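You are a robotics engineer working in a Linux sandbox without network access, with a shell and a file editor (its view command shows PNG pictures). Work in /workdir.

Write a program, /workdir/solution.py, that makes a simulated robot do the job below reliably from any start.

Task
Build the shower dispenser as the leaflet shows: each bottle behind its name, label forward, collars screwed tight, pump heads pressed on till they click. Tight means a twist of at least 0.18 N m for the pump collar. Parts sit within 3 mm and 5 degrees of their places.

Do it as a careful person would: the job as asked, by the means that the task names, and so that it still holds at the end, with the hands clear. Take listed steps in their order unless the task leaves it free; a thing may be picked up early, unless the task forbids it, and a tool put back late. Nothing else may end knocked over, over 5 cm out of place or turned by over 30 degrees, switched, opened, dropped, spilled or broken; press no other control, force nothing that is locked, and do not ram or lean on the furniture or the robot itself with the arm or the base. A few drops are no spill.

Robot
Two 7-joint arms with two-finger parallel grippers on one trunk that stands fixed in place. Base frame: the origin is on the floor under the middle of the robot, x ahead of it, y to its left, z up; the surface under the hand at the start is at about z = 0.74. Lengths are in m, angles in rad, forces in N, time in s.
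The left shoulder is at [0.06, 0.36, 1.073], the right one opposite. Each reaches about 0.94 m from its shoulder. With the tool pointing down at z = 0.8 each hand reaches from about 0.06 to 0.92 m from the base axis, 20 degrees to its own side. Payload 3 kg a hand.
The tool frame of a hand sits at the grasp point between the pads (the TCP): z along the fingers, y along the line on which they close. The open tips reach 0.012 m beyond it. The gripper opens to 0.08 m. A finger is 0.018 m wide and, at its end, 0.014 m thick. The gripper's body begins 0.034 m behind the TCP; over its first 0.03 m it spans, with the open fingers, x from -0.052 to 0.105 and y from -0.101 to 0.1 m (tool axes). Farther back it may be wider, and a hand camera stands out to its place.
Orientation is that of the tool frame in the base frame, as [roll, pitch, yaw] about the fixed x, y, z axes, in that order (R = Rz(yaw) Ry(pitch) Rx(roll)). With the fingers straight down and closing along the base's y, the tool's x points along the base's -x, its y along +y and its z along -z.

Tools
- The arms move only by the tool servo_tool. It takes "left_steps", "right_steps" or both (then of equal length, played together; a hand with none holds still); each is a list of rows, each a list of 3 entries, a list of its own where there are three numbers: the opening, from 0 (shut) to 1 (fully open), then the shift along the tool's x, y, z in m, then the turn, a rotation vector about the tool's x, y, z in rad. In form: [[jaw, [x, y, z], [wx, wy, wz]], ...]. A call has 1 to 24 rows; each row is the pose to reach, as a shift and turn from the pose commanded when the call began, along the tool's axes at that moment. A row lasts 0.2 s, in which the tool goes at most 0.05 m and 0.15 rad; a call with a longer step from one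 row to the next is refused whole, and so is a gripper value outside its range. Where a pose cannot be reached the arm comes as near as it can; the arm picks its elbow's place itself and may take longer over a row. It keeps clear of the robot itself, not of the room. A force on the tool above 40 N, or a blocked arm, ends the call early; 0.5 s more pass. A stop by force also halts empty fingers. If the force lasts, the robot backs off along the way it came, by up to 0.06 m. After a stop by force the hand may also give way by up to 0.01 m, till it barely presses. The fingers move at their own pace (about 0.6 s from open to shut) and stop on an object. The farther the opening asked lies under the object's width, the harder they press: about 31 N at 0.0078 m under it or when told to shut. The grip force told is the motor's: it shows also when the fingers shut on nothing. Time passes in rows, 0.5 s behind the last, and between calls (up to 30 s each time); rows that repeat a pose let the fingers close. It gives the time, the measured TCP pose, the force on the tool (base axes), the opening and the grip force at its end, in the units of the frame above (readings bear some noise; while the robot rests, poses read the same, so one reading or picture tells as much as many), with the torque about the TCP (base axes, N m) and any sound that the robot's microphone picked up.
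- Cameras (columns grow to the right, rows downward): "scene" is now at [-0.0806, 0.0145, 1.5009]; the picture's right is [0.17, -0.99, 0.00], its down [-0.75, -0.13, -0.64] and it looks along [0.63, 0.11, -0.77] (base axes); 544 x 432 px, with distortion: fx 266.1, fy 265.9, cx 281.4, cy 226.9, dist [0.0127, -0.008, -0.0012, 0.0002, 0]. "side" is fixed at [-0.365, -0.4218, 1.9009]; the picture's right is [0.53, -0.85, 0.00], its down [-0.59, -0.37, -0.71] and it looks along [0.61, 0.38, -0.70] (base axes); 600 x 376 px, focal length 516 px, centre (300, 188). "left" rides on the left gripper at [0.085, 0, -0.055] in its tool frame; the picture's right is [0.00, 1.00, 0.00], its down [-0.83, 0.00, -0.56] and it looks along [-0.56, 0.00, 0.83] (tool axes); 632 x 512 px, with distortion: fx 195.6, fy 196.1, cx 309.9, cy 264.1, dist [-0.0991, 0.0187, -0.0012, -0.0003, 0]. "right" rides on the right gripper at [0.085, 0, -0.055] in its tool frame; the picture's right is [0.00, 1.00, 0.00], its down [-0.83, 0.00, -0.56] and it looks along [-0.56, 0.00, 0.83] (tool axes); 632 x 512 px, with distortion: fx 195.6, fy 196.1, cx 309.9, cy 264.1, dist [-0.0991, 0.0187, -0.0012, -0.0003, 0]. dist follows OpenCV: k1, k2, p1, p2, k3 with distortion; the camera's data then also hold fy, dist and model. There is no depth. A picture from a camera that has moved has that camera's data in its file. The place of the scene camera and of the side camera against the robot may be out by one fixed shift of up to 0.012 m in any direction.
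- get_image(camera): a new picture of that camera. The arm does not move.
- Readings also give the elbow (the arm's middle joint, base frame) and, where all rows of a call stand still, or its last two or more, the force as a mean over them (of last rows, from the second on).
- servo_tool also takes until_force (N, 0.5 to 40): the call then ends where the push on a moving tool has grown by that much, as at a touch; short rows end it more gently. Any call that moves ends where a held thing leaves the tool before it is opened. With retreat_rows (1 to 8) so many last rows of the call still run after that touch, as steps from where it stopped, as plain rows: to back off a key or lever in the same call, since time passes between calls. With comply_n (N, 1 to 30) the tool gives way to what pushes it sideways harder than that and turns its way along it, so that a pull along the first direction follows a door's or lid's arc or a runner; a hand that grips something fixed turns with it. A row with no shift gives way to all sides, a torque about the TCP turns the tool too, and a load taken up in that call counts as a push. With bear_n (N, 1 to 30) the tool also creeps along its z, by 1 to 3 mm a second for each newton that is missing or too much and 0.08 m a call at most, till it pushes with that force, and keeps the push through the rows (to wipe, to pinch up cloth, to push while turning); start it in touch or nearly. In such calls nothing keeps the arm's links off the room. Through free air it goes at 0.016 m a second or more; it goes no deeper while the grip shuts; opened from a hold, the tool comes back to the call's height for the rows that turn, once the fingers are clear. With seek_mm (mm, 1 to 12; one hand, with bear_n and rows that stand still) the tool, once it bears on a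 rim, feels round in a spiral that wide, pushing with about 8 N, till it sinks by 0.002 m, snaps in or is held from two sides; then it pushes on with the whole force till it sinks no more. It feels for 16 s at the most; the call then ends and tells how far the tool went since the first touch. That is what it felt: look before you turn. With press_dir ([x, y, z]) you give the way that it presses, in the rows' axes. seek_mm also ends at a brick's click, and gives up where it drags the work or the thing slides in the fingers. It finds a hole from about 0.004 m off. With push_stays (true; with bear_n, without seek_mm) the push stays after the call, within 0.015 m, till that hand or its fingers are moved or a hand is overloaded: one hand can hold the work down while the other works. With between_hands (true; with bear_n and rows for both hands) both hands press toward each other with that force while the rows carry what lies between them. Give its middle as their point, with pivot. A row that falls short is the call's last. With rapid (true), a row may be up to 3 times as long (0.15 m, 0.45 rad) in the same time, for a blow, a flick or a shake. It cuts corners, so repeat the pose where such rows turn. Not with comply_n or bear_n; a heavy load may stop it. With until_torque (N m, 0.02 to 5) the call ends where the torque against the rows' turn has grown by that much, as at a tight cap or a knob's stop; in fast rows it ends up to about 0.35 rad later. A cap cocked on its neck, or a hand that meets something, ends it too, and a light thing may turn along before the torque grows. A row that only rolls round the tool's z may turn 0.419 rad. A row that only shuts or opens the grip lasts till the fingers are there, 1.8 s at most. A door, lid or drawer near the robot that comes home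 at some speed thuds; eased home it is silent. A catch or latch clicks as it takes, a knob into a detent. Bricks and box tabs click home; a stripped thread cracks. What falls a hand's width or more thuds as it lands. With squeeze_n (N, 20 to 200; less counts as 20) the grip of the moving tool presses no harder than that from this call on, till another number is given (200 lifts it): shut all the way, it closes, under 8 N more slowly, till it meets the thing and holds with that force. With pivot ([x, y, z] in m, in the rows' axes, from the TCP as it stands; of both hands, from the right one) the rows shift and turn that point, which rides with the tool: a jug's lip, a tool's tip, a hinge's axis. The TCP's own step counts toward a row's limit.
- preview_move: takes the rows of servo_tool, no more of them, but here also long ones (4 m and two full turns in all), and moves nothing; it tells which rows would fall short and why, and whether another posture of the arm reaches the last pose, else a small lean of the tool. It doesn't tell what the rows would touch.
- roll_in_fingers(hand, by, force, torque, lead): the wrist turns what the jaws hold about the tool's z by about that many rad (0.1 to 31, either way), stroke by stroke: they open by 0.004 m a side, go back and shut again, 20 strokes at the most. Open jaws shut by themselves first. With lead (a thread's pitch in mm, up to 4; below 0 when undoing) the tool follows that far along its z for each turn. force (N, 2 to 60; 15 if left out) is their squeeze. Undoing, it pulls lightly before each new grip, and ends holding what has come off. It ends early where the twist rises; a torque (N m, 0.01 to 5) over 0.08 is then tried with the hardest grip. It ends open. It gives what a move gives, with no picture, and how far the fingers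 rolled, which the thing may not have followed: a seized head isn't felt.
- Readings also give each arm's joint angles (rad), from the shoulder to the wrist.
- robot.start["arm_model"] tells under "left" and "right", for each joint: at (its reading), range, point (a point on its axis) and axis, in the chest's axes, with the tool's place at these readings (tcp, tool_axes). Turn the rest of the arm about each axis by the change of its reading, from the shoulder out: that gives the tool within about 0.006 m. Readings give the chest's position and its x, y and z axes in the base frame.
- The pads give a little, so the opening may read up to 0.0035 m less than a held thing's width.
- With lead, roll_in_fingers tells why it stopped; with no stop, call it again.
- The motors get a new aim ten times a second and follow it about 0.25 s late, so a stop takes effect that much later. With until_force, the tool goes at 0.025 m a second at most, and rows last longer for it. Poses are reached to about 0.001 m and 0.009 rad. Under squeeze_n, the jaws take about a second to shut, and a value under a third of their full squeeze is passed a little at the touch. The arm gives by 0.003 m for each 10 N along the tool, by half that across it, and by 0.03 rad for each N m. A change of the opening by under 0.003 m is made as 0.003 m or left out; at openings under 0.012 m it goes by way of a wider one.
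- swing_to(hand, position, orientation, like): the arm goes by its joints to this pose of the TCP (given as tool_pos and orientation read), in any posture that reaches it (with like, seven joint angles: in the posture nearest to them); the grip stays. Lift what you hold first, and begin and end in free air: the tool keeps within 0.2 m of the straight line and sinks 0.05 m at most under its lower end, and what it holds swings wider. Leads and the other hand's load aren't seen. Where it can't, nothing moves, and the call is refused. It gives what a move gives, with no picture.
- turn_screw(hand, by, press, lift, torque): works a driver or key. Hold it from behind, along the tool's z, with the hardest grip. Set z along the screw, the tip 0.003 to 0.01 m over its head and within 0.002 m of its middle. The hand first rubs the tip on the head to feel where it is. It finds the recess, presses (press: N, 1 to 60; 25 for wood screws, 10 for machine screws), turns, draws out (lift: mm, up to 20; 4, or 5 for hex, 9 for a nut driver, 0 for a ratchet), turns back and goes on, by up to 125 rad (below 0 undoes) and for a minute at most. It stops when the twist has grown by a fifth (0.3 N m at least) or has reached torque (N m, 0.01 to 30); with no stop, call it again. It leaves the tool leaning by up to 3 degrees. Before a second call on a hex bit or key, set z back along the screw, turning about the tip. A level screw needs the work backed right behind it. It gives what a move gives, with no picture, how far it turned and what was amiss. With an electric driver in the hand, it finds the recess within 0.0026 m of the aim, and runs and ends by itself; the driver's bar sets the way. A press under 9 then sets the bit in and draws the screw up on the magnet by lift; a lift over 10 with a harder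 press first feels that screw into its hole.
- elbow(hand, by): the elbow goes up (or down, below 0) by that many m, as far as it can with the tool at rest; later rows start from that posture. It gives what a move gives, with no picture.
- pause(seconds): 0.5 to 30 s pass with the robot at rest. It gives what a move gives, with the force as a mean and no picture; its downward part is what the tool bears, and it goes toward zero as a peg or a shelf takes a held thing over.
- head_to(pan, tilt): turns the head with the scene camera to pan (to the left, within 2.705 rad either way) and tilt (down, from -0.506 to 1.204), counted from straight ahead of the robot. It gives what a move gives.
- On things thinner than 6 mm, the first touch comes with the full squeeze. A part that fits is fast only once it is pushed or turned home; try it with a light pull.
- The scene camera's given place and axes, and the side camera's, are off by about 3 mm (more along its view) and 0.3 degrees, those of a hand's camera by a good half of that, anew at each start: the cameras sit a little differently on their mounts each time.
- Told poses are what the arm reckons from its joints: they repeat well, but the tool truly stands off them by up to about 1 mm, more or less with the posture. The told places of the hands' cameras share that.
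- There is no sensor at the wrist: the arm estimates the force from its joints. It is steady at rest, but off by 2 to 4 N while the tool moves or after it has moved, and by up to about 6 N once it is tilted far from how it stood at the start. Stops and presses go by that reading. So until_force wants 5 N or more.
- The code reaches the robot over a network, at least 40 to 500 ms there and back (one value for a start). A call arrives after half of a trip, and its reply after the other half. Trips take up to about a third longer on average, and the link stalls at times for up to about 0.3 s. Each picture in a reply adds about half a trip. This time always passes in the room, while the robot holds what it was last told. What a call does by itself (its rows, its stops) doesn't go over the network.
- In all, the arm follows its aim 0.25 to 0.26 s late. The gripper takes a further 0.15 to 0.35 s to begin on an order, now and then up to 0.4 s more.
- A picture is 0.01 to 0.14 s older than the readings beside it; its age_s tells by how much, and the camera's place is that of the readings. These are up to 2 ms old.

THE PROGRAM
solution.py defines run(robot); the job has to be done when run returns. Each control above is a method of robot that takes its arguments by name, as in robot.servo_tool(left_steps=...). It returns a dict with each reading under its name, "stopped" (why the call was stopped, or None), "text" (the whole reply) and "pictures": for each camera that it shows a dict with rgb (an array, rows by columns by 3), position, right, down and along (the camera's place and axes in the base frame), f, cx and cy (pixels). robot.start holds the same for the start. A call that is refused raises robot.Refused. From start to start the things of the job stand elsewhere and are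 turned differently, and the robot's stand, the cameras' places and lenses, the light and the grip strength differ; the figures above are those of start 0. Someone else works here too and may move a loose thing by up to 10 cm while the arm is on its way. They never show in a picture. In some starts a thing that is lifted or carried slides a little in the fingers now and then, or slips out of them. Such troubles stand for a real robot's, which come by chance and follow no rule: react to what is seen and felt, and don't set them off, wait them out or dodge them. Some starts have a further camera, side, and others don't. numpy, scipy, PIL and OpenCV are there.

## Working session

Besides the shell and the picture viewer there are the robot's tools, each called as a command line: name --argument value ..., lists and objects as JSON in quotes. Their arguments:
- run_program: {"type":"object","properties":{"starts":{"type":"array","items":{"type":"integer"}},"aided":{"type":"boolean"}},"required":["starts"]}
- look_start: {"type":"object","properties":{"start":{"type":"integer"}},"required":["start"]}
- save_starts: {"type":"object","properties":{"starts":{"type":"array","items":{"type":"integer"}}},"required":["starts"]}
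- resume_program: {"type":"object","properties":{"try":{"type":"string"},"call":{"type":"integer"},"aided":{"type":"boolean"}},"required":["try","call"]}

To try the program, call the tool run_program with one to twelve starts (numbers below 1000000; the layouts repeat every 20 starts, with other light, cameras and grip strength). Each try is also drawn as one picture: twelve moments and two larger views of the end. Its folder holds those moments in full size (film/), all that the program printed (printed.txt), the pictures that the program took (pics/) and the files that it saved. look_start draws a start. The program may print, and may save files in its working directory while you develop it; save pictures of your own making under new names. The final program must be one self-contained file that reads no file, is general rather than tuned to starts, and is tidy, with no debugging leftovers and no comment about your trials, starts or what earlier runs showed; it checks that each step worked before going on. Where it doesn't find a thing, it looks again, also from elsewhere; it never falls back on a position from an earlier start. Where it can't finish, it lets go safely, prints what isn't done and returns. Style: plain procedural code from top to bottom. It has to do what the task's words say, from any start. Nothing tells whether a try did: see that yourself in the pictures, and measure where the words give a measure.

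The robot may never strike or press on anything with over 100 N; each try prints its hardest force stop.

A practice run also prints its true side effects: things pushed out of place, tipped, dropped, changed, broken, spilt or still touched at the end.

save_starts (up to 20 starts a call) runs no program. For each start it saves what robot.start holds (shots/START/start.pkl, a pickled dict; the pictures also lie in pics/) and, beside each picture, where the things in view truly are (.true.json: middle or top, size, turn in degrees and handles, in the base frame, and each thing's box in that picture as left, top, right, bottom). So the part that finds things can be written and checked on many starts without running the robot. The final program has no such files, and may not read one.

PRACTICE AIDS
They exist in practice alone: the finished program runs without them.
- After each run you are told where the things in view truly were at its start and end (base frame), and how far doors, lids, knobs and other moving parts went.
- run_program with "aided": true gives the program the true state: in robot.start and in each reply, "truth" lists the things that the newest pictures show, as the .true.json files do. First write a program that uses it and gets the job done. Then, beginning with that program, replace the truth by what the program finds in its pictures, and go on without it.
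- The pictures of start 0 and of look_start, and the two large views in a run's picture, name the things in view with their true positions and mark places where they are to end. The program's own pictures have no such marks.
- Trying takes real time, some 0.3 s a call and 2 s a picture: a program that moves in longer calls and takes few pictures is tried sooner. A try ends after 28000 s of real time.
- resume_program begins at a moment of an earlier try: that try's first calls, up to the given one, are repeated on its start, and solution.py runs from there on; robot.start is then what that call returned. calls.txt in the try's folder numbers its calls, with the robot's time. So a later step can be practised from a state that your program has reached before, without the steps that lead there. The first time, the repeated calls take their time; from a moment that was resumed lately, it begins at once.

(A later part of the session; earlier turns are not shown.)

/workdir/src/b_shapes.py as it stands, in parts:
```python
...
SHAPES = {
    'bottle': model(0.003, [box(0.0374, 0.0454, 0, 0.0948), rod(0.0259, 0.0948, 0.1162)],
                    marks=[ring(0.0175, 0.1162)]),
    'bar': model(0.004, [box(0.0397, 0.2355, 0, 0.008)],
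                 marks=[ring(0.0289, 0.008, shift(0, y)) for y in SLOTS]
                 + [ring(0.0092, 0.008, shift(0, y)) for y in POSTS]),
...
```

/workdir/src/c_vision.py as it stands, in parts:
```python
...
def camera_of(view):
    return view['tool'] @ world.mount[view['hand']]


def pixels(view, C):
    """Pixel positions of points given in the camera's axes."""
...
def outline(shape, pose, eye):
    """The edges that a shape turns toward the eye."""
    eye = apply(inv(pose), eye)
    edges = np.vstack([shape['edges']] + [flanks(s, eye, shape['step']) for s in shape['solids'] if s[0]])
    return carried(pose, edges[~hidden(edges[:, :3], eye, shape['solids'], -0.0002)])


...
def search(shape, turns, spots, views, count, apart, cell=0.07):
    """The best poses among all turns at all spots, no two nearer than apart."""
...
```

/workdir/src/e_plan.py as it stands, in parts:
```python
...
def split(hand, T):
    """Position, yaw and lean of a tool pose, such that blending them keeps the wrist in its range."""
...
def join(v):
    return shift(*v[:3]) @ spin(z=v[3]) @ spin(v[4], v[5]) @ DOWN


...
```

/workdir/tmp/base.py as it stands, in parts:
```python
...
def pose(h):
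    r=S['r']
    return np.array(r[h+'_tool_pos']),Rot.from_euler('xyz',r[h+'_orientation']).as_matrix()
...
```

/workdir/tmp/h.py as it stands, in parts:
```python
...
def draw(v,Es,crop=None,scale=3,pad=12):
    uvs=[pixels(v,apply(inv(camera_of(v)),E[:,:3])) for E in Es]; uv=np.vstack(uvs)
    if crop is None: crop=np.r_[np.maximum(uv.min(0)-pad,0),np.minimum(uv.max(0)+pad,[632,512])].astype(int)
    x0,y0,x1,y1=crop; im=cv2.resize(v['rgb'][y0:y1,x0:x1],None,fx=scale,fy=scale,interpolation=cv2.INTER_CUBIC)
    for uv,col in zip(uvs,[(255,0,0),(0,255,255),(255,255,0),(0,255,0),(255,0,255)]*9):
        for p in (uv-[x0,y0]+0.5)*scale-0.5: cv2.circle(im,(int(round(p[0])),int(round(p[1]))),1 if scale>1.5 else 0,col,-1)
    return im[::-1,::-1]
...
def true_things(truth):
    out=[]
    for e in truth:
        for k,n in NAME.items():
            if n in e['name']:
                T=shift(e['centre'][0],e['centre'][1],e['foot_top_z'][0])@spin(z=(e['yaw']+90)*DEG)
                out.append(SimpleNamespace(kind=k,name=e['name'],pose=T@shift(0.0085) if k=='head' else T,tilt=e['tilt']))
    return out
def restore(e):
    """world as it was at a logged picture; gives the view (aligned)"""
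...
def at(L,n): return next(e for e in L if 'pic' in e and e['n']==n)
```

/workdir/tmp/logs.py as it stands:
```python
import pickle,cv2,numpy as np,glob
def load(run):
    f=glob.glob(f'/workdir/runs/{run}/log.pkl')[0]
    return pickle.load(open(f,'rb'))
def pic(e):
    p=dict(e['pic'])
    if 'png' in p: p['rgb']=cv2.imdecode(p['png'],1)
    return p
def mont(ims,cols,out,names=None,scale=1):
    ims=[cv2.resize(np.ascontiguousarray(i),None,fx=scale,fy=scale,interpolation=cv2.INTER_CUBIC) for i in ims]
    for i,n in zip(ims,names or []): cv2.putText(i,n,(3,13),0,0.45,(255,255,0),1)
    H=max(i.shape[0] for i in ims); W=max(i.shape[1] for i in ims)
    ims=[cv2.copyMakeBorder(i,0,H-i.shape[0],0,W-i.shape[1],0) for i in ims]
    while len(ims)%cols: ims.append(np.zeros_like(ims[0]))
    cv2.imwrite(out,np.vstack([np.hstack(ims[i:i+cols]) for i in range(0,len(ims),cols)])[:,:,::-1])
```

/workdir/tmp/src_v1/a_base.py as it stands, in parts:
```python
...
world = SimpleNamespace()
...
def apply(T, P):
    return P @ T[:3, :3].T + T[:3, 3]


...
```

run_program --starts '[41,43,45,46,47,48]' --aided true

```text
start 41: the program ran to its end; ended at 776 s after 489 calls; force stops 0; side effects: none; picture: runs/019_start41/film.png
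truly, at the start (base frame, m): locking bar middle [0.47, 0.15, 0.764], turned -90.0 degrees; square shampoo bottle middle [0.57, 0.4, 0.81], turned -90.0 degrees; dispenser pump middle [0.67, -0.03, 0.808], turned -90.0 degrees; square conditioner bottle middle [0.67, 0.33, 0.81], turned -90.0 degrees; dispenser pump middle [0.67, -0.09, 0.808], turned -90.0 degrees; square shower gel bottle middle [0.67, 0.44, 0.81], turned -90.0 degrees; dispenser pump middle [0.67, -0.15, 0.808], turned -90.0 degrees; pump collar middle [0.58, -0.025, 0.759], turned -90.0 degrees; pump head middle [0.486, -0.025, 0.761], turned -90.0 degrees; pump collar middle [0.58, -0.091, 0.759], turned -90.0 degrees; pump head middle [0.486, -0.091, 0.761], turned -90.0 degrees; pump collar middle [0.58, -0.157, 0.759], turned -90.0 degrees; pump head middle [0.48, -0.169, 0.761], turned -95.0 degrees; letter box door of flat 7 middle [0.712, -0.446, 1.007], turned to 0.0 degrees (shut 0.0, open 88.0); letter flap of flat 7 middle [0.712, -0.446, 1.04], turned to -0.0 degrees (shut 0.0, open 80.0); letter box lock of flat 7 middle [0.612, -0.46, 0.99], turned to 0.0 degrees (shut 0.0, open 90.0)
truly, at the end (base frame, m): locking bar middle [0.61, 0.15, 0.858], turned -90.0 degrees; square shampoo bottle middle [0.611, 0.218, 0.817], turned -90.0 degrees; dispenser pump middle [0.612, 0.218, 0.851], turned -45.0 degrees; square conditioner bottle middle [0.611, 0.151, 0.817], turned -90.0 degrees; dispenser pump middle [0.61, 0.151, 0.851], turned -79.0 degrees; square shower gel bottle middle [0.61, 0.083, 0.817], turned -90.0 degrees; dispenser pump middle [0.61, 0.083, 0.851], turned -31.0 degrees; pump collar middle [0.611, 0.218, 0.873], turned -75.0 degrees; pump head middle [0.603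, 0.218, 0.904], turned -88.0 degrees; pump collar middle [0.611, 0.151, 0.873], turned -97.0 degrees; pump head middle [0.601, 0.151, 0.904], turned -90.0 degrees; pump collar middle [0.61, 0.083, 0.873], turned -49.0 degrees; pump head middle [0.601, 0.083, 0.904], turned -90.0 degrees; letter flap of flat 8 middle [0.442, -0.446, 1.04], turned to -0.0 degrees (shut 0.0, open 80.0); letter box door of flat 8 middle [0.442, -0.446, 1.007], turned to 0.0 degrees (shut 0.0, open 88.0); letter box door of flat 6 middle [0.442, -0.446, 1.132], turned to 0.0 degrees (shut 0.0, open 88.0)
truly, parts that move: letter box door of flat 7 turns from 0 (shut) to 88 (open) degrees: 0 at the start, 0 to 0 on the way, 0 at the end; letter flap of flat 7 turns from 0 (shut) to 80 (open) degrees: -0 at the start, -0 to -0 on the way, -0 at the end; letter box lock of flat 7 turns from 0 (shut) to 90 (open) degrees: 0 at the start, 0 to 0 on the way, 0 at the end; letter flap of flat 8 turns from 0 (shut) to 80 (open) degrees: -0 at the start, -0 to -0 on the way, -0 at the end; letter box door of flat 8 turns from 0 (shut) to 88 (open) degrees: 0 at the start, 0 to 0 on the way, 0 at the end; letter box door of flat 6 turns from 0 (shut) to 88 (open) degrees: 0 at the start, 0 to 0 on the way, 0 at the end
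The dispenser is built.

start 43: the program ran to its end; ended at 770 s after 482 calls; force stops 0; side effects: none; picture: runs/019_start43/film.png
truly, at the start (base frame, m): locking bar middle [0.57, 0.0, 0.764], turned -90.0 degrees; square shampoo bottle middle [0.665, 0.237, 0.81], turned -69.0 degrees; dispenser pump middle [0.77, -0.18, 0.808], turned -90.0 degrees; square conditioner bottle middle [0.77, 0.18, 0.81], turned -90.0 degrees; dispenser pump middle [0.77, -0.24, 0.808], turned -90.0 degrees; square shower gel bottle middle [0.77, 0.29, 0.81], turned -90.0 degrees; dispenser pump middle [0.77, -0.3, 0.808], turned -90.0 degrees; pump collar middle [0.68, -0.175, 0.759], turned -90.0 degrees; pump head middle [0.586, -0.175, 0.761], turned -90.0 degrees; pump collar middle [0.68, -0.241, 0.759], turned -90.0 degrees; pump head middle [0.586, -0.241, 0.761], turned -90.0 degrees; pump collar middle [0.68, -0.307, 0.759], turned -90.0 degrees; pump head middle [0.586, -0.307, 0.761], turned -90.0 degrees; letter box lock of flat 8 middle [0.442, -0.61, 0.99], turned to 0.0 degrees (shut 0.0, open 90.0); letter flap of flat 8 middle [0.542, -0.596, 1.04], turned to -0.0 degrees (shut 0.0, open 80.0); letter box door of flat 8 middle [0.542, -0.596, 1.007], turned to 0.0 degrees (shut 0.0, open 88.0)
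truly, at the end (base frame, m): locking bar middle [0.71, 0.0, 0.858], turned -90.0 degrees; square shampoo bottle middle [0.711, 0.069, 0.817], turned -90.0 degrees; dispenser pump middle [0.711, -0.067, 0.851], turned -85.0 degrees; square conditioner bottle middle [0.71, 0.0, 0.817], turned -90.0 degrees; dispenser pump middle [0.711, 0.069, 0.851], turned -102.0 degrees; square shower gel bottle middle [0.711, -0.067, 0.817], turned -90.0 degrees; dispenser pump middle [0.71, 0.0, 0.851], turned -94.0 degrees; pump collar middle [0.711, -0.067, 0.873], turned -72.0 degrees; pump head middle [0.702, -0.067, 0.904], turned -90.0 degrees; pump collar middle [0.71, 0.0, 0.873], turned -77.0 degrees; pump head middle [0.702, 0.0, 0.904], turned -90.0 degrees; pump collar middle [0.711, 0.069, 0.873], turned -100.0 degrees; pump head middle [0.703, 0.069, 0.904], turned -90.0 degrees; letter flap of flat 8 middle [0.542, -0.596, 1.04], turned to -0.0 degrees (shut 0.0, open 80.0); letter box door of flat 8 middle [0.542, -0.596, 1.007], turned to 0.0 degrees (shut 0.0, open 88.0); letter box lock of flat 7 middle [0.712, -0.61, 0.99], turned to 0.0 degrees (shut 0.0, open 90.0)
truly, parts that move: letter box lock of flat 8 turns from 0 (shut) to 90 (open) degrees: 0 at the start, 0 to 0 on the way, 0 at the end; letter flap of flat 8 turns from 0 (shut) to 80 (open) degrees: -0 at the start, -0 to -0 on the way, -0 at the end; letter box door of flat 8 turns from 0 (shut) to 88 (open) degrees: 0 at the start, 0 to 0 on the way, 0 at the end; letter box door of flat 7 turns from 0 (shut) to 88 (open) degrees: 0 at the start, 0 to 0 on the way, 0 at the end; letter box lock of flat 7 turns from 0 (shut) to 90 (open) degrees: 0 at the start, 0 to 0 on the way, 0 at the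 end
The dispenser is built.

start 45: the program ran to its end; ended at 835 s after 501 calls; force stops 0; side effects: none; picture: runs/019_start45/film.png
truly, at the start (base frame, m): locking bar middle [0.47, 0.05, 0.764], turned -90.0 degrees; square shampoo bottle middle [0.57, 0.3, 0.81], turned -90.0 degrees; dispenser pump middle [0.67, -0.13, 0.808], turned -90.0 degrees; square conditioner bottle middle [0.658, 0.238, 0.81], turned 87.0 degrees; dispenser pump middle [0.67, -0.19, 0.808], turned -90.0 degrees; square shower gel bottle middle [0.665, 0.316, 0.81], turned 37.0 degrees; dispenser pump middle [0.67, -0.25, 0.808], turned -90.0 degrees; pump collar middle [0.581, -0.107, 0.759], turned -55.0 degrees; pump head middle [0.486, -0.125, 0.761], turned -90.0 degrees; pump collar middle [0.58, -0.191, 0.759], turned -90.0 degrees; pump head middle [0.486, -0.191, 0.761], turned -90.0 degrees; pump collar middle [0.595, -0.246, 0.759], turned -169.0 degrees; pump head middle [0.486, -0.257, 0.761], turned -90.0 degrees; letter flap of flat 8 middle [0.442, -0.546, 1.04], turned to -0.0 degrees (shut 0.0, open 80.0); letter box door of flat 8 middle [0.442, -0.546, 1.007], turned to 0.0 degrees (shut 0.0, open 88.0); letter box door of flat 6 middle [0.442, -0.546, 1.132], turned to 0.0 degrees (shut 0.0, open 88.0)
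truly, at the end (base frame, m): locking bar middle [0.611, 0.05, 0.858], turned -90.0 degrees; square shampoo bottle middle [0.611, 0.119, 0.817], turned -90.0 degrees; dispenser pump middle [0.61, 0.119, 0.851], turned -91.0 degrees; square conditioner bottle middle [0.611, 0.051, 0.817], turned -90.0 degrees; dispenser pump middle [0.611, 0.05, 0.851], turned -89.0 degrees; square shower gel bottle middle [0.611, -0.017, 0.817], turned -90.0 degrees; dispenser pump middle [0.611, -0.017, 0.851], turned -100.0 degrees; pump collar middle [0.611, -0.017, 0.873], turned -38.0 degrees; pump head middle [0.602, -0.017, 0.904], turned -90.0 degrees; pump collar middle [0.611, 0.119, 0.873], turned -11.0 degrees; pump head middle [0.602, 0.05, 0.904], turned -89.0 degrees; pump collar middle [0.611, 0.051, 0.873], turned 175.0 degrees; pump head middle [0.601, 0.119, 0.904], turned -90.0 degrees; letter flap of flat 8 middle [0.442, -0.546, 1.04], turned to -0.0 degrees (shut 0.0, open 80.0); letter box door of flat 8 middle [0.442, -0.546, 1.007], turned to 0.0 degrees (shut 0.0, open 88.0); letter box door of flat 6 middle [0.442, -0.546, 1.132], turned to 0.0 degrees (shut 0.0, open 88.0)
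truly, parts that move: letter flap of flat 8 turns from 0 (shut) to 80 (open) degrees: -0 at the start, -0 to -0 on the way, -0 at the end; letter box door of flat 8 turns from 0 (shut) to 88 (open) degrees: 0 at the start, 0 to 0 on the way, 0 at the end; letter box door of flat 6 turns from 0 (shut) to 88 (open) degrees: 0 at the start, 0 to 0 on the way, 0 at the end; letter box lock of flat 7 turns from 0 (shut) to 90 (open) degrees: 0 at the start, 0 to 0 on the way, 0 at the end; letter box door of flat 7 turns from 0 (shut) to 88 (open) degrees: 0 at the start, 0 to 0 on the way, 0 at the end; letter box door of flat 5 turns from 0 (shut) to 88 (open) degrees: 0 at the start, 0 to 0 on the way, 0 at the end
The dispenser is built.

start 46: the program ran to its end; ended at 1005 s after 559 calls; force stops 0; side effects: none; picture: runs/019_start46/film.png
truly, at the start (base frame, m): locking bar middle [0.47, 0.05, 0.764], turned -90.0 degrees; square shampoo bottle middle [0.57, 0.281, 0.81], turned 150.0 degrees; dispenser pump middle [0.67, -0.13, 0.808], turned -90.0 degrees; square conditioner bottle middle [0.67, 0.23, 0.81], turned -90.0 degrees; dispenser pump middle [0.67, -0.19, 0.808], turned -90.0 degrees; square shower gel bottle middle [0.675, 0.333, 0.81], turned 125.0 degrees; dispenser pump middle [0.67, -0.25, 0.808], turned -90.0 degrees; pump collar middle [0.58, -0.125, 0.759], turned -90.0 degrees; pump head middle [0.486, -0.125, 0.761], turned -90.0 degrees; pump collar middle [0.58, -0.191, 0.759], turned -90.0 degrees; pump head middle [0.486, -0.191, 0.761], turned -90.0 degrees; pump collar middle [0.594, -0.259, 0.759], turned 91.0 degrees; pump head middle [0.479, -0.262, 0.761], turned -155.0 degrees; letter box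 door of flat 8 middle [0.442, -0.546, 1.007], turned to 0.0 degrees (shut 0.0, open 88.0); letter flap of flat 8 middle [0.442, -0.546, 1.04], turned to -0.0 degrees (shut 0.0, open 80.0); letter box door of flat 6 middle [0.442, -0.546, 1.132], turned to 0.0 degrees (shut 0.0, open 88.0)
truly, at the end (base frame, m): locking bar middle [0.611, 0.05, 0.858], turned -90.0 degrees; square shampoo bottle middle [0.611, 0.119, 0.817], turned -90.0 degrees; dispenser pump middle [0.611, 0.118, 0.851], turned -90.0 degrees; square conditioner bottle middle [0.611, 0.051, 0.817], turned -90.0 degrees; dispenser pump middle [0.61, 0.051, 0.851], turned -88.0 degrees; square shower gel bottle middle [0.611, -0.017, 0.817], turned -90.0 degrees; dispenser pump middle [0.61, -0.018, 0.851], turned -107.0 degrees; pump collar middle [0.611, -0.017, 0.873], turned -68.0 degrees; pump head middle [0.601, 0.051, 0.904], turned -90.0 degrees; pump collar middle [0.611, 0.051, 0.873], turned -101.0 degrees; pump head middle [0.602, 0.118, 0.904], turned -90.0 degrees; pump collar middle [0.611, 0.119, 0.873], turned 85.0 degrees; pump head middle [0.601, -0.018, 0.904], turned -90.0 degrees; letter flap of flat 8 middle [0.442, -0.546, 1.04], turned to -0.0 degrees (shut 0.0, open 80.0); letter box door of flat 8 middle [0.442, -0.546, 1.007], turned to 0.0 degrees (shut 0.0, open 88.0); letter box door of flat 6 middle [0.442, -0.546, 1.132], turned to 0.0 degrees (shut 0.0, open 88.0)
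truly, parts that move: letter box door of flat 8 turns from 0 (shut) to 88 (open) degrees: 0 at the start, 0 to 0 on the way, 0 at the end; letter flap of flat 8 turns from 0 (shut) to 80 (open) degrees: -0 at the start, -0 to -0 on the way, -0 at the end; letter box door of flat 6 turns from 0 (shut) to 88 (open) degrees: 0 at the start, 0 to 0 on the way, 0 at the end; letter box lock of flat 7 turns from 0 (shut) to 90 (open) degrees: 0 at the start, 0 to 0 on the way, 0 at the end; letter flap of flat 7 turns from 0 (shut) to 80 (open) degrees: -0 at the start, -0 to -0 on the way, -0 at the end; letter box door of flat 7 turns from 0 (shut) to 88 (open) degrees: 0 at the start, 0 to 0 on the way, 0 at the end
The dispenser is built.

start 47: the program ran to its end; ended at 752 s after 480 calls; force stops 0; side effects: none; picture: runs/019_start47/film.png
truly, at the start (base frame, m): locking bar middle [0.52, 0.0, 0.764], turned -90.0 degrees; square shampoo bottle middle [0.62, 0.25, 0.81], turned -90.0 degrees; dispenser pump middle [0.72, -0.18, 0.808], turned -90.0 degrees; square conditioner bottle middle [0.72, 0.18, 0.81], turned -90.0 degrees; dispenser pump middle [0.72, -0.24, 0.808], turned -90.0 degrees; square shower gel bottle middle [0.709, 0.275, 0.81], turned 42.0 degrees; dispenser pump middle [0.72, -0.3, 0.808], turned -90.0 degrees; pump collar middle [0.63, -0.175, 0.759], turned -90.0 degrees; pump head middle [0.536, -0.175, 0.761], turned -90.0 degrees; pump collar middle [0.63, -0.241, 0.759], turned -90.0 degrees; pump head middle [0.536, -0.241, 0.761], turned -90.0 degrees; pump collar middle [0.63, -0.307, 0.759], turned -90.0 degrees; pump head middle [0.537, -0.319, 0.761], turned 11.0 degrees; letter box door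 of flat 8 middle [0.492, -0.596, 1.007], turned to 0.0 degrees (shut 0.0, open 88.0); letter flap of flat 8 middle [0.492, -0.596, 1.04], turned to -0.0 degrees (shut 0.0, open 80.0); letter box door of flat 6 middle [0.492, -0.596, 1.132], turned to 0.0 degrees (shut 0.0, open 88.0)
truly, at the end (base frame, m): locking bar middle [0.66, 0.0, 0.858], turned -90.0 degrees; square shampoo bottle middle [0.661, 0.069, 0.817], turned -90.0 degrees; dispenser pump middle [0.66, -0.067, 0.851], turned -94.0 degrees; square conditioner bottle middle [0.661, 0.001, 0.817], turned -90.0 degrees; dispenser pump middle [0.661, 0.068, 0.851], turned -90.0 degrees; square shower gel bottle middle [0.661, -0.067, 0.817], turned -90.0 degrees; dispenser pump middle [0.66, 0.0, 0.851], turned -91.0 degrees; pump collar middle [0.661, -0.067, 0.873], turned -91.0 degrees; pump head middle [0.652, 0.001, 0.904], turned -90.0 degrees; pump collar middle [0.661, 0.001, 0.873], turned -100.0 degrees; pump head middle [0.652, 0.068, 0.904], turned -90.0 degrees; pump collar middle [0.661, 0.069, 0.873], turned -103.0 degrees; pump head middle [0.652, -0.067, 0.904], turned -90.0 degrees; letter flap of flat 8 middle [0.492, -0.596, 1.04], turned to -0.0 degrees (shut 0.0, open 80.0); letter box door of flat 8 middle [0.492, -0.596, 1.007], turned to 0.0 degrees (shut 0.0, open 88.0); letter box door of flat 6 middle [0.492, -0.596, 1.132], turned to 0.0 degrees (shut 0.0, open 88.0)
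truly, parts that move: letter box door of flat 8 turns from 0 (shut) to 88 (open) degrees: 0 at the start, 0 to 0 on the way, 0 at the end; letter flap of flat 8 turns from 0 (shut) to 80 (open) degrees: -0 at the start, -0 to -0 on the way, -0 at the end; letter box door of flat 6 turns from 0 (shut) to 88 (open) degrees: 0 at the start, 0 to 0 on the way, 0 at the end; letter box door of flat 7 turns from 0 (shut) to 88 (open) degrees: 0 at the start, 0 to 0 on the way, 0 at the end; letter flap of flat 7 turns from 0 (shut) to 80 (open) degrees: -0 at the start, -0 to -0 on the way, -0 at the end; letter box door of flat 5 turns from 0 (shut) to 88 (open) degrees: 0 at the start, 0 to 0 on the way, 0 at the end; letter box lock of flat 8 turns from 0 (shut) to 90 (open) degrees: 0 at the start, 0 to 0 on the way, 0 at the end
The dispenser is built.

start 48: the program ran to its end; ended at 952 s after 475 calls; force stops 0; side effects: none; picture: runs/019_start48/film.png
truly, at the start (base frame, m): locking bar middle [0.52, 0.0, 0.764], turned -90.0 degrees; square shampoo bottle middle [0.62, 0.25, 0.81], turned -90.0 degrees; dispenser pump middle [0.72, -0.18, 0.808], turned -90.0 degrees; square conditioner bottle middle [0.72, 0.18, 0.81], turned -90.0 degrees; dispenser pump middle [0.72, -0.24, 0.808], turned -90.0 degrees; square shower gel bottle middle [0.737, 0.309, 0.81], turned -176.0 degrees; dispenser pump middle [0.72, -0.3, 0.808], turned -90.0 degrees; pump collar middle [0.63, -0.175, 0.759], turned -90.0 degrees; pump head middle [0.554, -0.151, 0.761], turned 123.0 degrees; pump collar middle [0.63, -0.241, 0.759], turned -90.0 degrees; pump head middle [0.536, -0.241, 0.761], turned -90.0 degrees; pump collar middle [0.63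, -0.307, 0.759], turned -90.0 degrees; pump head middle [0.536, -0.307, 0.761], turned -90.0 degrees; letter flap of flat 8 middle [0.492, -0.596, 1.04], turned to -0.0 degrees (shut 0.0, open 80.0); letter box door of flat 8 middle [0.492, -0.596, 1.007], turned to 0.0 degrees (shut 0.0, open 88.0); letter box door of flat 6 middle [0.492, -0.596, 1.132], turned to 0.0 degrees (shut 0.0, open 88.0)
truly, at the end (base frame, m): locking bar middle [0.66, 0.0, 0.858], turned -90.0 degrees; square shampoo bottle middle [0.661, 0.069, 0.817], turned -90.0 degrees; dispenser pump middle [0.661, -0.068, 0.851], turned -108.0 degrees; square conditioner bottle middle [0.661, 0.001, 0.817], turned -90.0 degrees; dispenser pump middle [0.661, 0.069, 0.851], turned -85.0 degrees; square shower gel bottle middle [0.661, -0.067, 0.817], turned -90.0 degrees; dispenser pump middle [0.66, 0.0, 0.851], turned -90.0 degrees; pump collar middle [0.661, -0.067, 0.873], turned -76.0 degrees; pump head middle [0.652, -0.068, 0.904], turned -91.0 degrees; pump collar middle [0.661, 0.001, 0.873], turned -101.0 degrees; pump head middle [0.652, 0.0, 0.904], turned -90.0 degrees; pump collar middle [0.661, 0.069, 0.873], turned -105.0 degrees; pump head middle [0.652, 0.069, 0.904], turned -89.0 degrees; letter flap of flat 8 middle [0.492, -0.596, 1.04], turned to -0.0 degrees (shut 0.0, open 80.0); letter box door of flat 8 middle [0.492, -0.596, 1.007], turned to 0.0 degrees (shut 0.0, open 88.0); letter box door of flat 6 middle [0.492, -0.596, 1.132], turned to 0.0 degrees (shut 0.0, open 88.0)
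truly, parts that move: letter flap of flat 8 turns from 0 (shut) to 80 (open) degrees: -0 at the start, -0 to -0 on the way, -0 at the end; letter box door of flat 8 turns from 0 (shut) to 88 (open) degrees: 0 at the start, 0 to 0 on the way, 0 at the end; letter box door of flat 6 turns from 0 (shut) to 88 (open) degrees: 0 at the start, 0 to 0 on the way, 0 at the end; letter box door of flat 7 turns from 0 (shut) to 88 (open) degrees: 0 at the start, 0 to 0 on the way, 0 at the end; letter flap of flat 7 turns from 0 (shut) to 80 (open) degrees: -0 at the start, -0 to -0 on the way, -0 at the end; letter box lock of flat 7 turns from 0 (shut) to 90 (open) degrees: 0 at the start, 0 to 0 on the way, 0 at the end
The dispenser is built.
```

```bash
cd /workdir && cat > tmp/sum.py <<'E'
import sys,glob,re
import numpy as np
for d in sorted(sum([glob.glob('/workdir/runs/'+p) for p in sys.argv[1:]],[])):
    try: lines=open(d+'/log.txt').read().splitlines()
    except: continue
    print('=====',d.split('/')[-1],lines[-1].strip()[:60])
    cur='';tw=[];tilt=[];clicks=0
    for l in lines:
        if '== install' in l: cur=' '.join(l.split('== install ')[1].split()[:2])
        m=re.search(r'twist (-?[\d.]+) (\S*)',l)
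        if m and 'stroke' in l: tw.append(m.group(1).replace('0.','.')+('*' if m.group(2) else ''))
        elif tw and 'seen' in l: print('    tw',cur,' '.join(tw)); tw=[]
        if 'HEARD' in l and 'click' in l: clicks+=1; continue
        if any(k in l for k in('TROUBLE','NOTE','HEARD','LOSE','RELAY','NOT YET','LOST','Error','Traceback')): print('  [%s]'%cur,l.strip()[:150])
        if 'locate' in l and cur: print('  [%s]'%cur,l.strip()[:150])
        m=re.search(r'held change \[(.*?)\] \[(.*?)\]',l)
        if m:
            a,b=[np.array(x.split(),float) for x in m.groups()]
            if np.linalg.norm(a)>1.5 or np.linalg.norm(b)>3: print('  [%s]'%cur,l.strip()[:150])
        m=re.search(r'INSTALLED (\w+).*true tilt (\d+)',l)
        if m and int(m.group(2))>1: print('  [%s]'%cur,l.strip()[:150])
    print('    clicks',clicks)
E
python3 tmp/sum.py '019_*'
```

```text
===== 019_start41 776 #489  END cpu 50
    tw collar 2 -.02 .09 -.02 -.05 -.05 .31 .41*
    tw collar 1 .03 .06 .07 .26* .22*
    tw collar 0 .01 .00* .07 .08 .01* .02 .41* .20* .34* .31*
  [head 2] 658 #412  HEARD snap
  [head 1] 708 #446  HEARD snap
  [head 0] 752 #476  HEARD snap
    clicks 0
===== 019_start43 770 #482  END cpu 44
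  [pump 1] 216 #148  held change [-0.8 -1.3 -2.7] [-0.9  0.6 -0. ] err [-0.9 -0.3 -0.2] y2 true tilt 0
    tw collar 2 .02 -.03 .03 .00* -.11 .35* .43*
    tw collar 1 -.07 .09 -.09 .17* .45* .50*
    tw collar 0 .01* .05 -.01 .01 -.04 .11 .27* .53*
  [head 2] 650 #405  HEARD snap
  [head 1] 703 #439  HEARD snap
  [head 0] 746 #469  HEARD snap
    clicks 0
===== 019_start45 835 #501  END cpu 56
    tw collar 2 -.09 .10 .00* -.10 .08 .02* .29* .44*
    tw collar 1 .00 .20 -.02 .15* .20* .32* .48*
    tw collar 0 .00 .01* .19 .04 .03* .00 .01* .29* .21* .36* .56*
  [head 2] 722 #428  HEARD snap
  [head 1] 767 #458  HEARD snap
  [head 0] 811 #488  HEARD snap
    clicks 0
===== 019_start46 1005 #559  END cpu 60
  [bar 1] 196 #113  held change [-0.  -0.3  1.1] [6.6 0.  0.3] err [-0.   0.1 11.7] y0 true tilt 5
    tw collar 2 -.08 .10 .02* .06 .04 -.01 .50* .25*
    tw collar 1 -.12 -.10 .02* .45* .29*
    tw collar 0 -.17 .02 .02* .00* .01 -.14 .04 .58* .35*
  [head 2] 751 #416  HEARD snap
  [head 1] 799 #446  HEARD snap
  [head 0] 831 #462  TROUBLE the hand met something on its way to the head
  [head 0] 847 #472  TROUBLE the hand met something on its way to the head
  [head 0] 860 #481  LOSE head
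  [head 0] 860 #481  TROUBLE a part has been moved
  [head 0] 873 #489  locate head ['(-1.3 -74.9 135.2 y-5 l0.0)']
  [head 0] 888 #497  LOSE head
  [head 0] 888 #497  TROUBLE a part has been moved
  [head 0] 899 #504  locate head ['None']
  [head 0] 932 #524  locate bottle ['(-1.0 68.8 7.0 y-1 l0.1)', '(0.6 -0.4 7.3 y0 l0.2)', '(1.2 -69.1 6.9 y1 l0.8)']
  [head 0] 932 #524  locate bar ['(0.2 1.3 102.0 y0 l0.4)']
  [head 0] 932 #524  locate pump ['(-0.8 67.5 47.2 y0 l0.2)', '(-1.3 0.4 47.1 y0 l0.2)', '(-0.7 -69.6 47.2 y5 l0.1)']
  [head 0] 932 #524  locate collar ['(0.1 -0.3 114.6 y0 l0.0)', '(0.5 -68.5 114.8 y0 l0.1)', '(0.1 67.9 114.4 y0 l0.0)']
  [head 0] 932 #524  locate head ['(-0.7 1.1 143.8 y-1 l0.0)', '(-0.6 68.5 143.8 y0 l0.0)', '(-125.3 -329.7 -0.0 y-75 l0.0)']
  [head 0] 978 #546  HEARD snap
    clicks 0
===== 019_start47 752 #480  END cpu 42
    tw collar 2 -.01 -.02 -.05 -.03 .00 .02 .43* .39*
    tw collar 1 .01* .00 .01 .00 .35* .37*
    tw collar 0 .02 -.05 .10 -.04 .03 .05 .40* .35*
  [head 2] 642 #407  HEARD snap
  [head 1] 685 #437  HEARD snap
  [head 0] 729 #467  HEARD snap
    clicks 0
===== 019_start48 951 #475  END cpu 43
    tw collar 2 .01 .01 .09 -.02 .01 .44 .32*
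    tw collar 1 .04 .01* -.08 -.02* .37* .38*
    tw collar 0 .01 .00* .03 -.04 .01 .03 .30* .37*
  [head 2] 804 #402  HEARD snap
  [head 1] 860 #432  HEARD snap
  [head 0] 918 #462  HEARD snap
    clicks 0
```

```bash
cd /workdir && grep -n -A60 '== install head 2' runs/019_start46/log.txt | cut -c1-170 | head -90
```

```text
192: 720 #396  == install head 2 (-115.4 -241.0 0.0 y1 l0.0)
193- 720 #396  pick right cost 1.5 tilt 0 yaw 0 open 36 (0.1 68.3 143.0 y0 l0.0)
194- 729 #401  hover (-115.2 -241.0 0.0 y-0 l0.0) err [ 0.4  0.  -0.3] y-0 true tilt 0
195- 736 #405  picked open 20.3 39.5
196- 744 #410  caddy (0.1 0.2 -0.0 y0 l0.0) 0.01 0.60 1.00 
197- 744 #410  held change [0.2 0.  0.1] [ 0.   0.  -0.2] err [1.  0.3 0.3] y-1 true tilt 0
198- 744 #410  seat (-0.6 67.8 143.0 y0 l0.0) base err [-0.1 -0.8 -0.1] y2 true tilt 0
199- 748 #413  caddy (-0.0 0.2 -0.0 y-0 l0.0) -0.01 0.64 0.99 
200- 748 #413  held change [ 0. -0.  0.] [ 0.  -0.   0.1] err [ 0.3 -0.2  0. ] y0 true tilt 1
201- 748 #413  seat (-0.5 67.8 143.0 y-0 l0.0) base err [-0.1 -0.7 -0.1] y2 true tilt 0
202- 751 #415  lowered dz 5.3 [1.8, 0.4, -0.2]
203- 751 #416  HEARD snap
204- 756 #416  pressed [-1.0, -3.4, 22.8] (-1.5 68.2 141.7 y-180 l179.6)
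205- 760 #420  seen (-0.3 68.5 143.8 y-0 l0.0) 0.72 err [-0.1  0.3  0.5] y-1 true tilt 0
206- 769 #423  pressed [2.6, 0.6, 2.4] (0.5 69.1 173.7 y180 l179.6)
207- 773 #427  seen (-0.5 68.5 143.8 y-0 l0.0) 0.74 err [-0.3  0.3  0.5] y-0 true tilt 0
208- 773 #427  INSTALLED head (-0.5 68.5 143.8 y-0 l0.0) err [-0.3  0.3  0.5] y-0 true tilt 0 cpu 41
209- 773 #427  == install head 1 (-115.3 -175.3 -0.0 y0 l0.0)
210- 773 #427  pick right cost 1.6 tilt 0 yaw 0 open 36 (-0.0 0.2 143.0 y-0 l0.0)
211- 778 #431  hover (-115.3 -174.7 -0.0 y-0 l0.1) err [ 0.5  0.3 -0.3] y-0 true tilt 0
212- 785 #435  picked open 20.3 38.9
213- 793 #440  caddy (-0.0 0.3 -0.0 y0 l0.0) 0.03 0.61 1.00 
214- 793 #440  held change [0.2 0.1 0. ] [0.  0.  0.2] err [0.1 0.2 0.3] y-0 true tilt 0
215- 793 #440  seat (-0.8 0.6 143.0 y0 l0.0) base err [ 0.5  0.4 -0.2] y-0 true tilt 0
216- 796 #443  caddy (0.0 0.2 -0.0 y-0 l0.0) -0.01 0.55 0.99 
217- 796 #443  held change [ 0.1 -0.   0. ] [-0.   0.2  0.1] err [ 0.5  0.2 -0. ] y0 true tilt 0
218- 796 #443  seat (-1.0 0.5 143.0 y-0 l0.0) base err [ 0.3  0.3 -0.2] y-0 true tilt 0
219- 799 #445  lowered dz 5.2 [1.5, 1.2, -1.4]
220- 799 #446  HEARD snap
221- 804 #446  pressed [-2.7, -3.2, 24.5] (-0.6 1.0 141.4 y179 l179.9)
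222- 809 #450  seen (-1.0 1.1 143.7 y-1 l0.0) 0.73 err [ 0.1 -0.1  0.4] y-1 true tilt 1
223- 818 #453  pressed [0.7, 3.3, 2.7] (-0.1 1.5 173.6 y-180 l179.8)
224- 822 #457  seen (-0.7 1.2 143.8 y-1 l0.0) 0.74 err [0.4 0.  0.5] y-1 true tilt 0
225- 822 #457  INSTALLED head (-0.7 1.2 143.8 y-1 l0.0) err [0.4 0.  0.5] y-1 true tilt 0 cpu 42
226- 822 #457  == install head 0 (-127.1 -320.2 0.0 y42 l0.0)
227- 822 #457  pick right cost 2.5 tilt 0 yaw 0 open 36 (0.0 -67.8 143.0 y-0 l0.0)
228- 828 #461  hover (-127.1 -320.3 0.0 y42 l0.0) err [ 0.2 -0.6 -0.3] y107 true tilt 0
229- 831 #462  TROUBLE the hand met something on its way to the head
230- 838 #467  caddy (0.0 0.2 -0.0 y0 l0.0) 0.02 0.61 1.00 
231- 838 #467  == install head 0 (-127.1 -320.3 0.0 y42 l0.0)
232- 838 #467  pick right cost 2.5 tilt 0 yaw 0 open 36 (0.0 -67.8 143.0 y0 l0.0)
233- 844 #471  hover (-126.8 -322.3 0.0 y37 l0.0) err [-0.  -0.4 -0.3] y105 true tilt 0
234- 847 #472  TROUBLE the hand met something on its way to the head
235- 854 #477  caddy (0.0 0.2 -0.0 y0 l0.0) 0.04 0.60 1.00 
236- 854 #477  == install head 0 (-126.8 -322.3 0.0 y37 l0.0)
237- 854 #477  pick right cost 2.4 tilt 0 yaw 0 open 36 (0.1 -67.8 143.0 y0 l0.0)
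238- 860 #481  LOSE head
239- 860 #481  TROUBLE a part has been moved
240- 873 #489  locate head ['(-1.3 -74.9 135.2 y-5 l0.0)']
241- 878 #492  caddy (0.0 0.2 -0.0 y0 l0.0) 0.04 0.64 0.98 
242- 878 #492  == install head 0 (-1.3 -74.9 135.2 y-5 l0.0)
243- 878 #492  pick left cost 4.2 tilt 0 yaw 0 open 36 (0.1 -67.8 143.0 y0 l0.0)
244- 888 #497  LOSE head
245- 888 #497  TROUBLE a part has been moved
246- 899 #504  locate head ['None']
247- 932 #524  locate bottle ['(-1.0 68.8 7.0 y-1 l0.1)', '(0.6 -0.4 7.3 y0 l0.2)', '(1.2 -69.1 6.9 y1 l0.8)']
248- 932 #524  locate bar ['(0.2 1.3 102.0 y0 l0.4)']
249- 932 #524  locate pump ['(-0.8 67.5 47.2 y0 l0.2)', '(-1.3 0.4 47.1 y0 l0.2)', '(-0.7 -69.6 47.2 y5 l0.1)']
250- 932 #524  locate collar ['(0.1 -0.3 114.6 y0 l0.0)', '(0.5 -68.5 114.8 y0 l0.1)', '(0.1 67.9 114.4 y0 l0.0)']
251- 932 #524  locate head ['(-0.7 1.1 143.8 y-1 l0.0)', '(-0.6 68.5 143.8 y0 l0.0)', '(-125.3 -329.7 -0.0 y-75 l0.0)']
252- 951 #527  caddy (0.0 0.2 -0.0 y0 l0.0) 0.06 0.60 1.00 
```

```bash
cd /workdir && cat > tmp/v1.py <<'E'
from h import *
ims=[]
L=load('019_start46')
P=[e for e in L if 'pic' in e]
last=at(L,461)
tr=[t for t in true_things(last['truth']) if t.kind=='head']
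for e in P[2:5]+[at(L,461),at(L,471),at(L,481)]:
    v=restore(dict(e,kit=last['kit'],caddy=last['kit'],mount=last['mount'],things=last['things'],held=last['held']))
    h=[t for t in world.things if t.kind=='head' and t.slot is None][0]
    E=outline(SHAPES['head'],h.pose,camera_of(v)[:3,3])
    uv=pixels(v,apply(inv(camera_of(v)),h.pose[:3,3]))
    x,y=uv.astype(int); crop=(max(x-50,0),max(y-50,0),x+50,y+50)
    ims+= [draw(v,[E],crop,4), cv2.resize(v['rgb'][crop[1]:crop[3],crop[0]:crop[2]],None,fx=4,fy=4)[::-1,::-1]]
mont(ims,4,'/workdir/tmp/m.png',scale=0.8)
E
cd tmp && python3 v1.py
```

```text
(no output)
```

View /workdir/tmp/m.png

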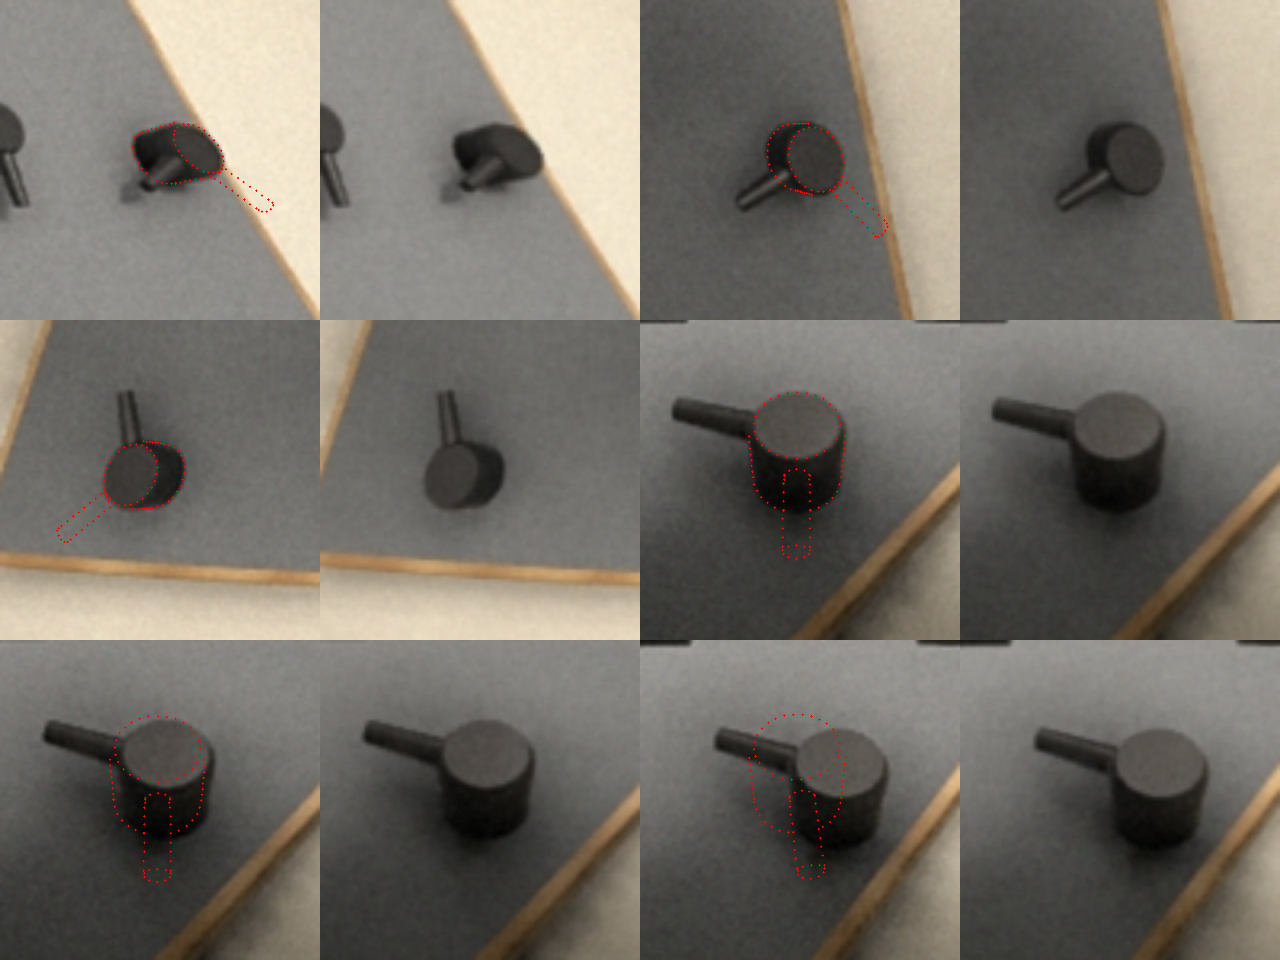

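```bash
cd /workdir && ls runs | tr '\n' ' '; echo; grep -l "left the tool" runs/*/log.txt runs/*/printed.txt runs/*/calls.txt 2>/dev/null; for f in $(grep -l "left the tool" runs/*/printed.txt runs/*/log.txt 2>/dev/null); do echo "== $f"; grep -B4 -m2 "left the tool" $f | cut -c1-150; done
```

```text
002_start10 003_start0 004_start0 005_start0 006_start0 007_start0 008_start0 009_start0 010_start0 011_start1 011_start10 011_start18 011_start2 011_start3 011_start4 011_start5 011_start9 012_start21 012_start22 012_start23 012_start25 012_start26 012_start27 013_start28 013_start29 013_start30 013_start31 013_start32 013_start33 013_start34 013_start35 013_start37 013_start38 013_start40 013_start44 014_start1 014_start2 015_start2 016_start2 017_start2 018_start41 018_start42 018_start43 018_start45 019_start41 019_start43 019_start45 019_start46 019_start47 019_start48 
runs/013_start30/log.txt
runs/013_start38/log.txt
runs/013_start44/log.txt
runs/014_start1/log.txt
runs/018_start41/log.txt
runs/018_start42/log.txt
== runs/013_start30/log.txt
102    at ([0.659, 0.218, 0.817], -90.0, 0, [0.759, 0.875]) goal [0.66  0.218 0.759]
102 PLAN locking bar left 2.3 [0, -90, -90] cpu 0.0
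113 grip 0.0397 24.5
115    extra {'heard': 'thud'}
115    STOP stopped in row 3 (left hand): the held thing left the tool; the commanded pose is now the measured one
115 LOST locking bar [0.5199, 0.1501, 0.9054] 0.0112 stopped in row 3 (left hand): the held thing left the tool; the commanded pose is now the measure
== runs/013_start38/log.txt
52    at ([0.61, -0.118, 0.817], -89.0, 0, [0.759, 0.875]) goal [ 0.61  -0.118  0.759]
52 PLAN square conditioner bottle left 0.1 [0, 310, 310] cpu 0.0
66 grip 0.0255 38.2
68    extra {'heard': 'thud'}
68    STOP stopped in row 4 (left hand): the held thing left the tool; the commanded pose is now the measured one
68 LOST square conditioner bottle [0.6695, 0.1293, 1.0065] 0.0 stopped in row 4 (left hand): the held thing left the tool; the commanded pose is now t
== runs/013_start44/log.txt
108    at ([0.76, 0.068, 0.817], -89.0, 0, [0.759, 0.875]) goal [0.76  0.068 0.759]
108 PLAN locking bar left 3.3 [-10, -90, -90] cpu 0.0
123 grip 0.0398 25.8
125    extra {'heard': 'thud'}
125    STOP stopped in row 3 (left hand): the held thing left the tool; the commanded pose is now the measured one
125 LOST locking bar [0.6195, 0.0006, 0.907] 0.0 stopped in row 3 (left hand): the held thing left the tool; the commanded pose is now the measured on
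== runs/014_start1/log.txt
  90 #50  == install bottle 1 (60.2 180.3 0.1 y0 l0.2)
  90 #50  pick left cost 0.1 tilt 0 yaw -35 open 50 (-0.0 -0.0 7.0 y-0 l0.0)
  94 #53  hover (60.5 179.9 0.1 y-0 l0.2) err [ 0.8 -0.8 -0.3] y-0 true tilt 0
 100 #57  picked open 25.9 24.2
 100 #58  STOP stopped in row 6 (left hand): the held thing left the tool; the commanded pose is now the measured one
 102 #58  TROUBLE stopped in row 6 (left hand): the held thing left the tool; the commanded pose is now the measured one
== runs/018_start41/log.txt
  35 #26  pick left cost 0.1 tilt 0 yaw -45 open 50 (0.0 -68.0 7.0 y-0 l0.0)
  57 #29  hover (60.1 289.8 -0.0 y-0 l0.1) err [ 0.4 -0.3 -0.3] y-0 true tilt 0
  63 #33  picked open 25.2 31.4
  65 #35  HEARD thud
  65 #35  STOP stopped in row 3 (left hand): the held thing left the tool; the commanded pose is now the measured one
  66 #35  TROUBLE stopped in row 3 (left hand): the held thing left the tool; the commanded pose is now the measured one
== runs/018_start42/log.txt
  34 #26  pick left cost 1.7 tilt 10 yaw -60 open 50 (-0.0 -68.0 7.0 y0 l0.0)
  58 #29  hover (72.9 305.5 -0.1 y92 l0.5) err [ 1.1 -0.1 -0.8] y0 true tilt 0
  64 #33  picked open 26.0 41.5
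  66 #35  HEARD thud
  66 #35  STOP stopped in row 5 (left hand): the held thing left the tool; the commanded pose is now the measured one
  67 #35  TROUBLE stopped in row 5 (left hand): the held thing left the tool; the commanded pose is now the measured one
```

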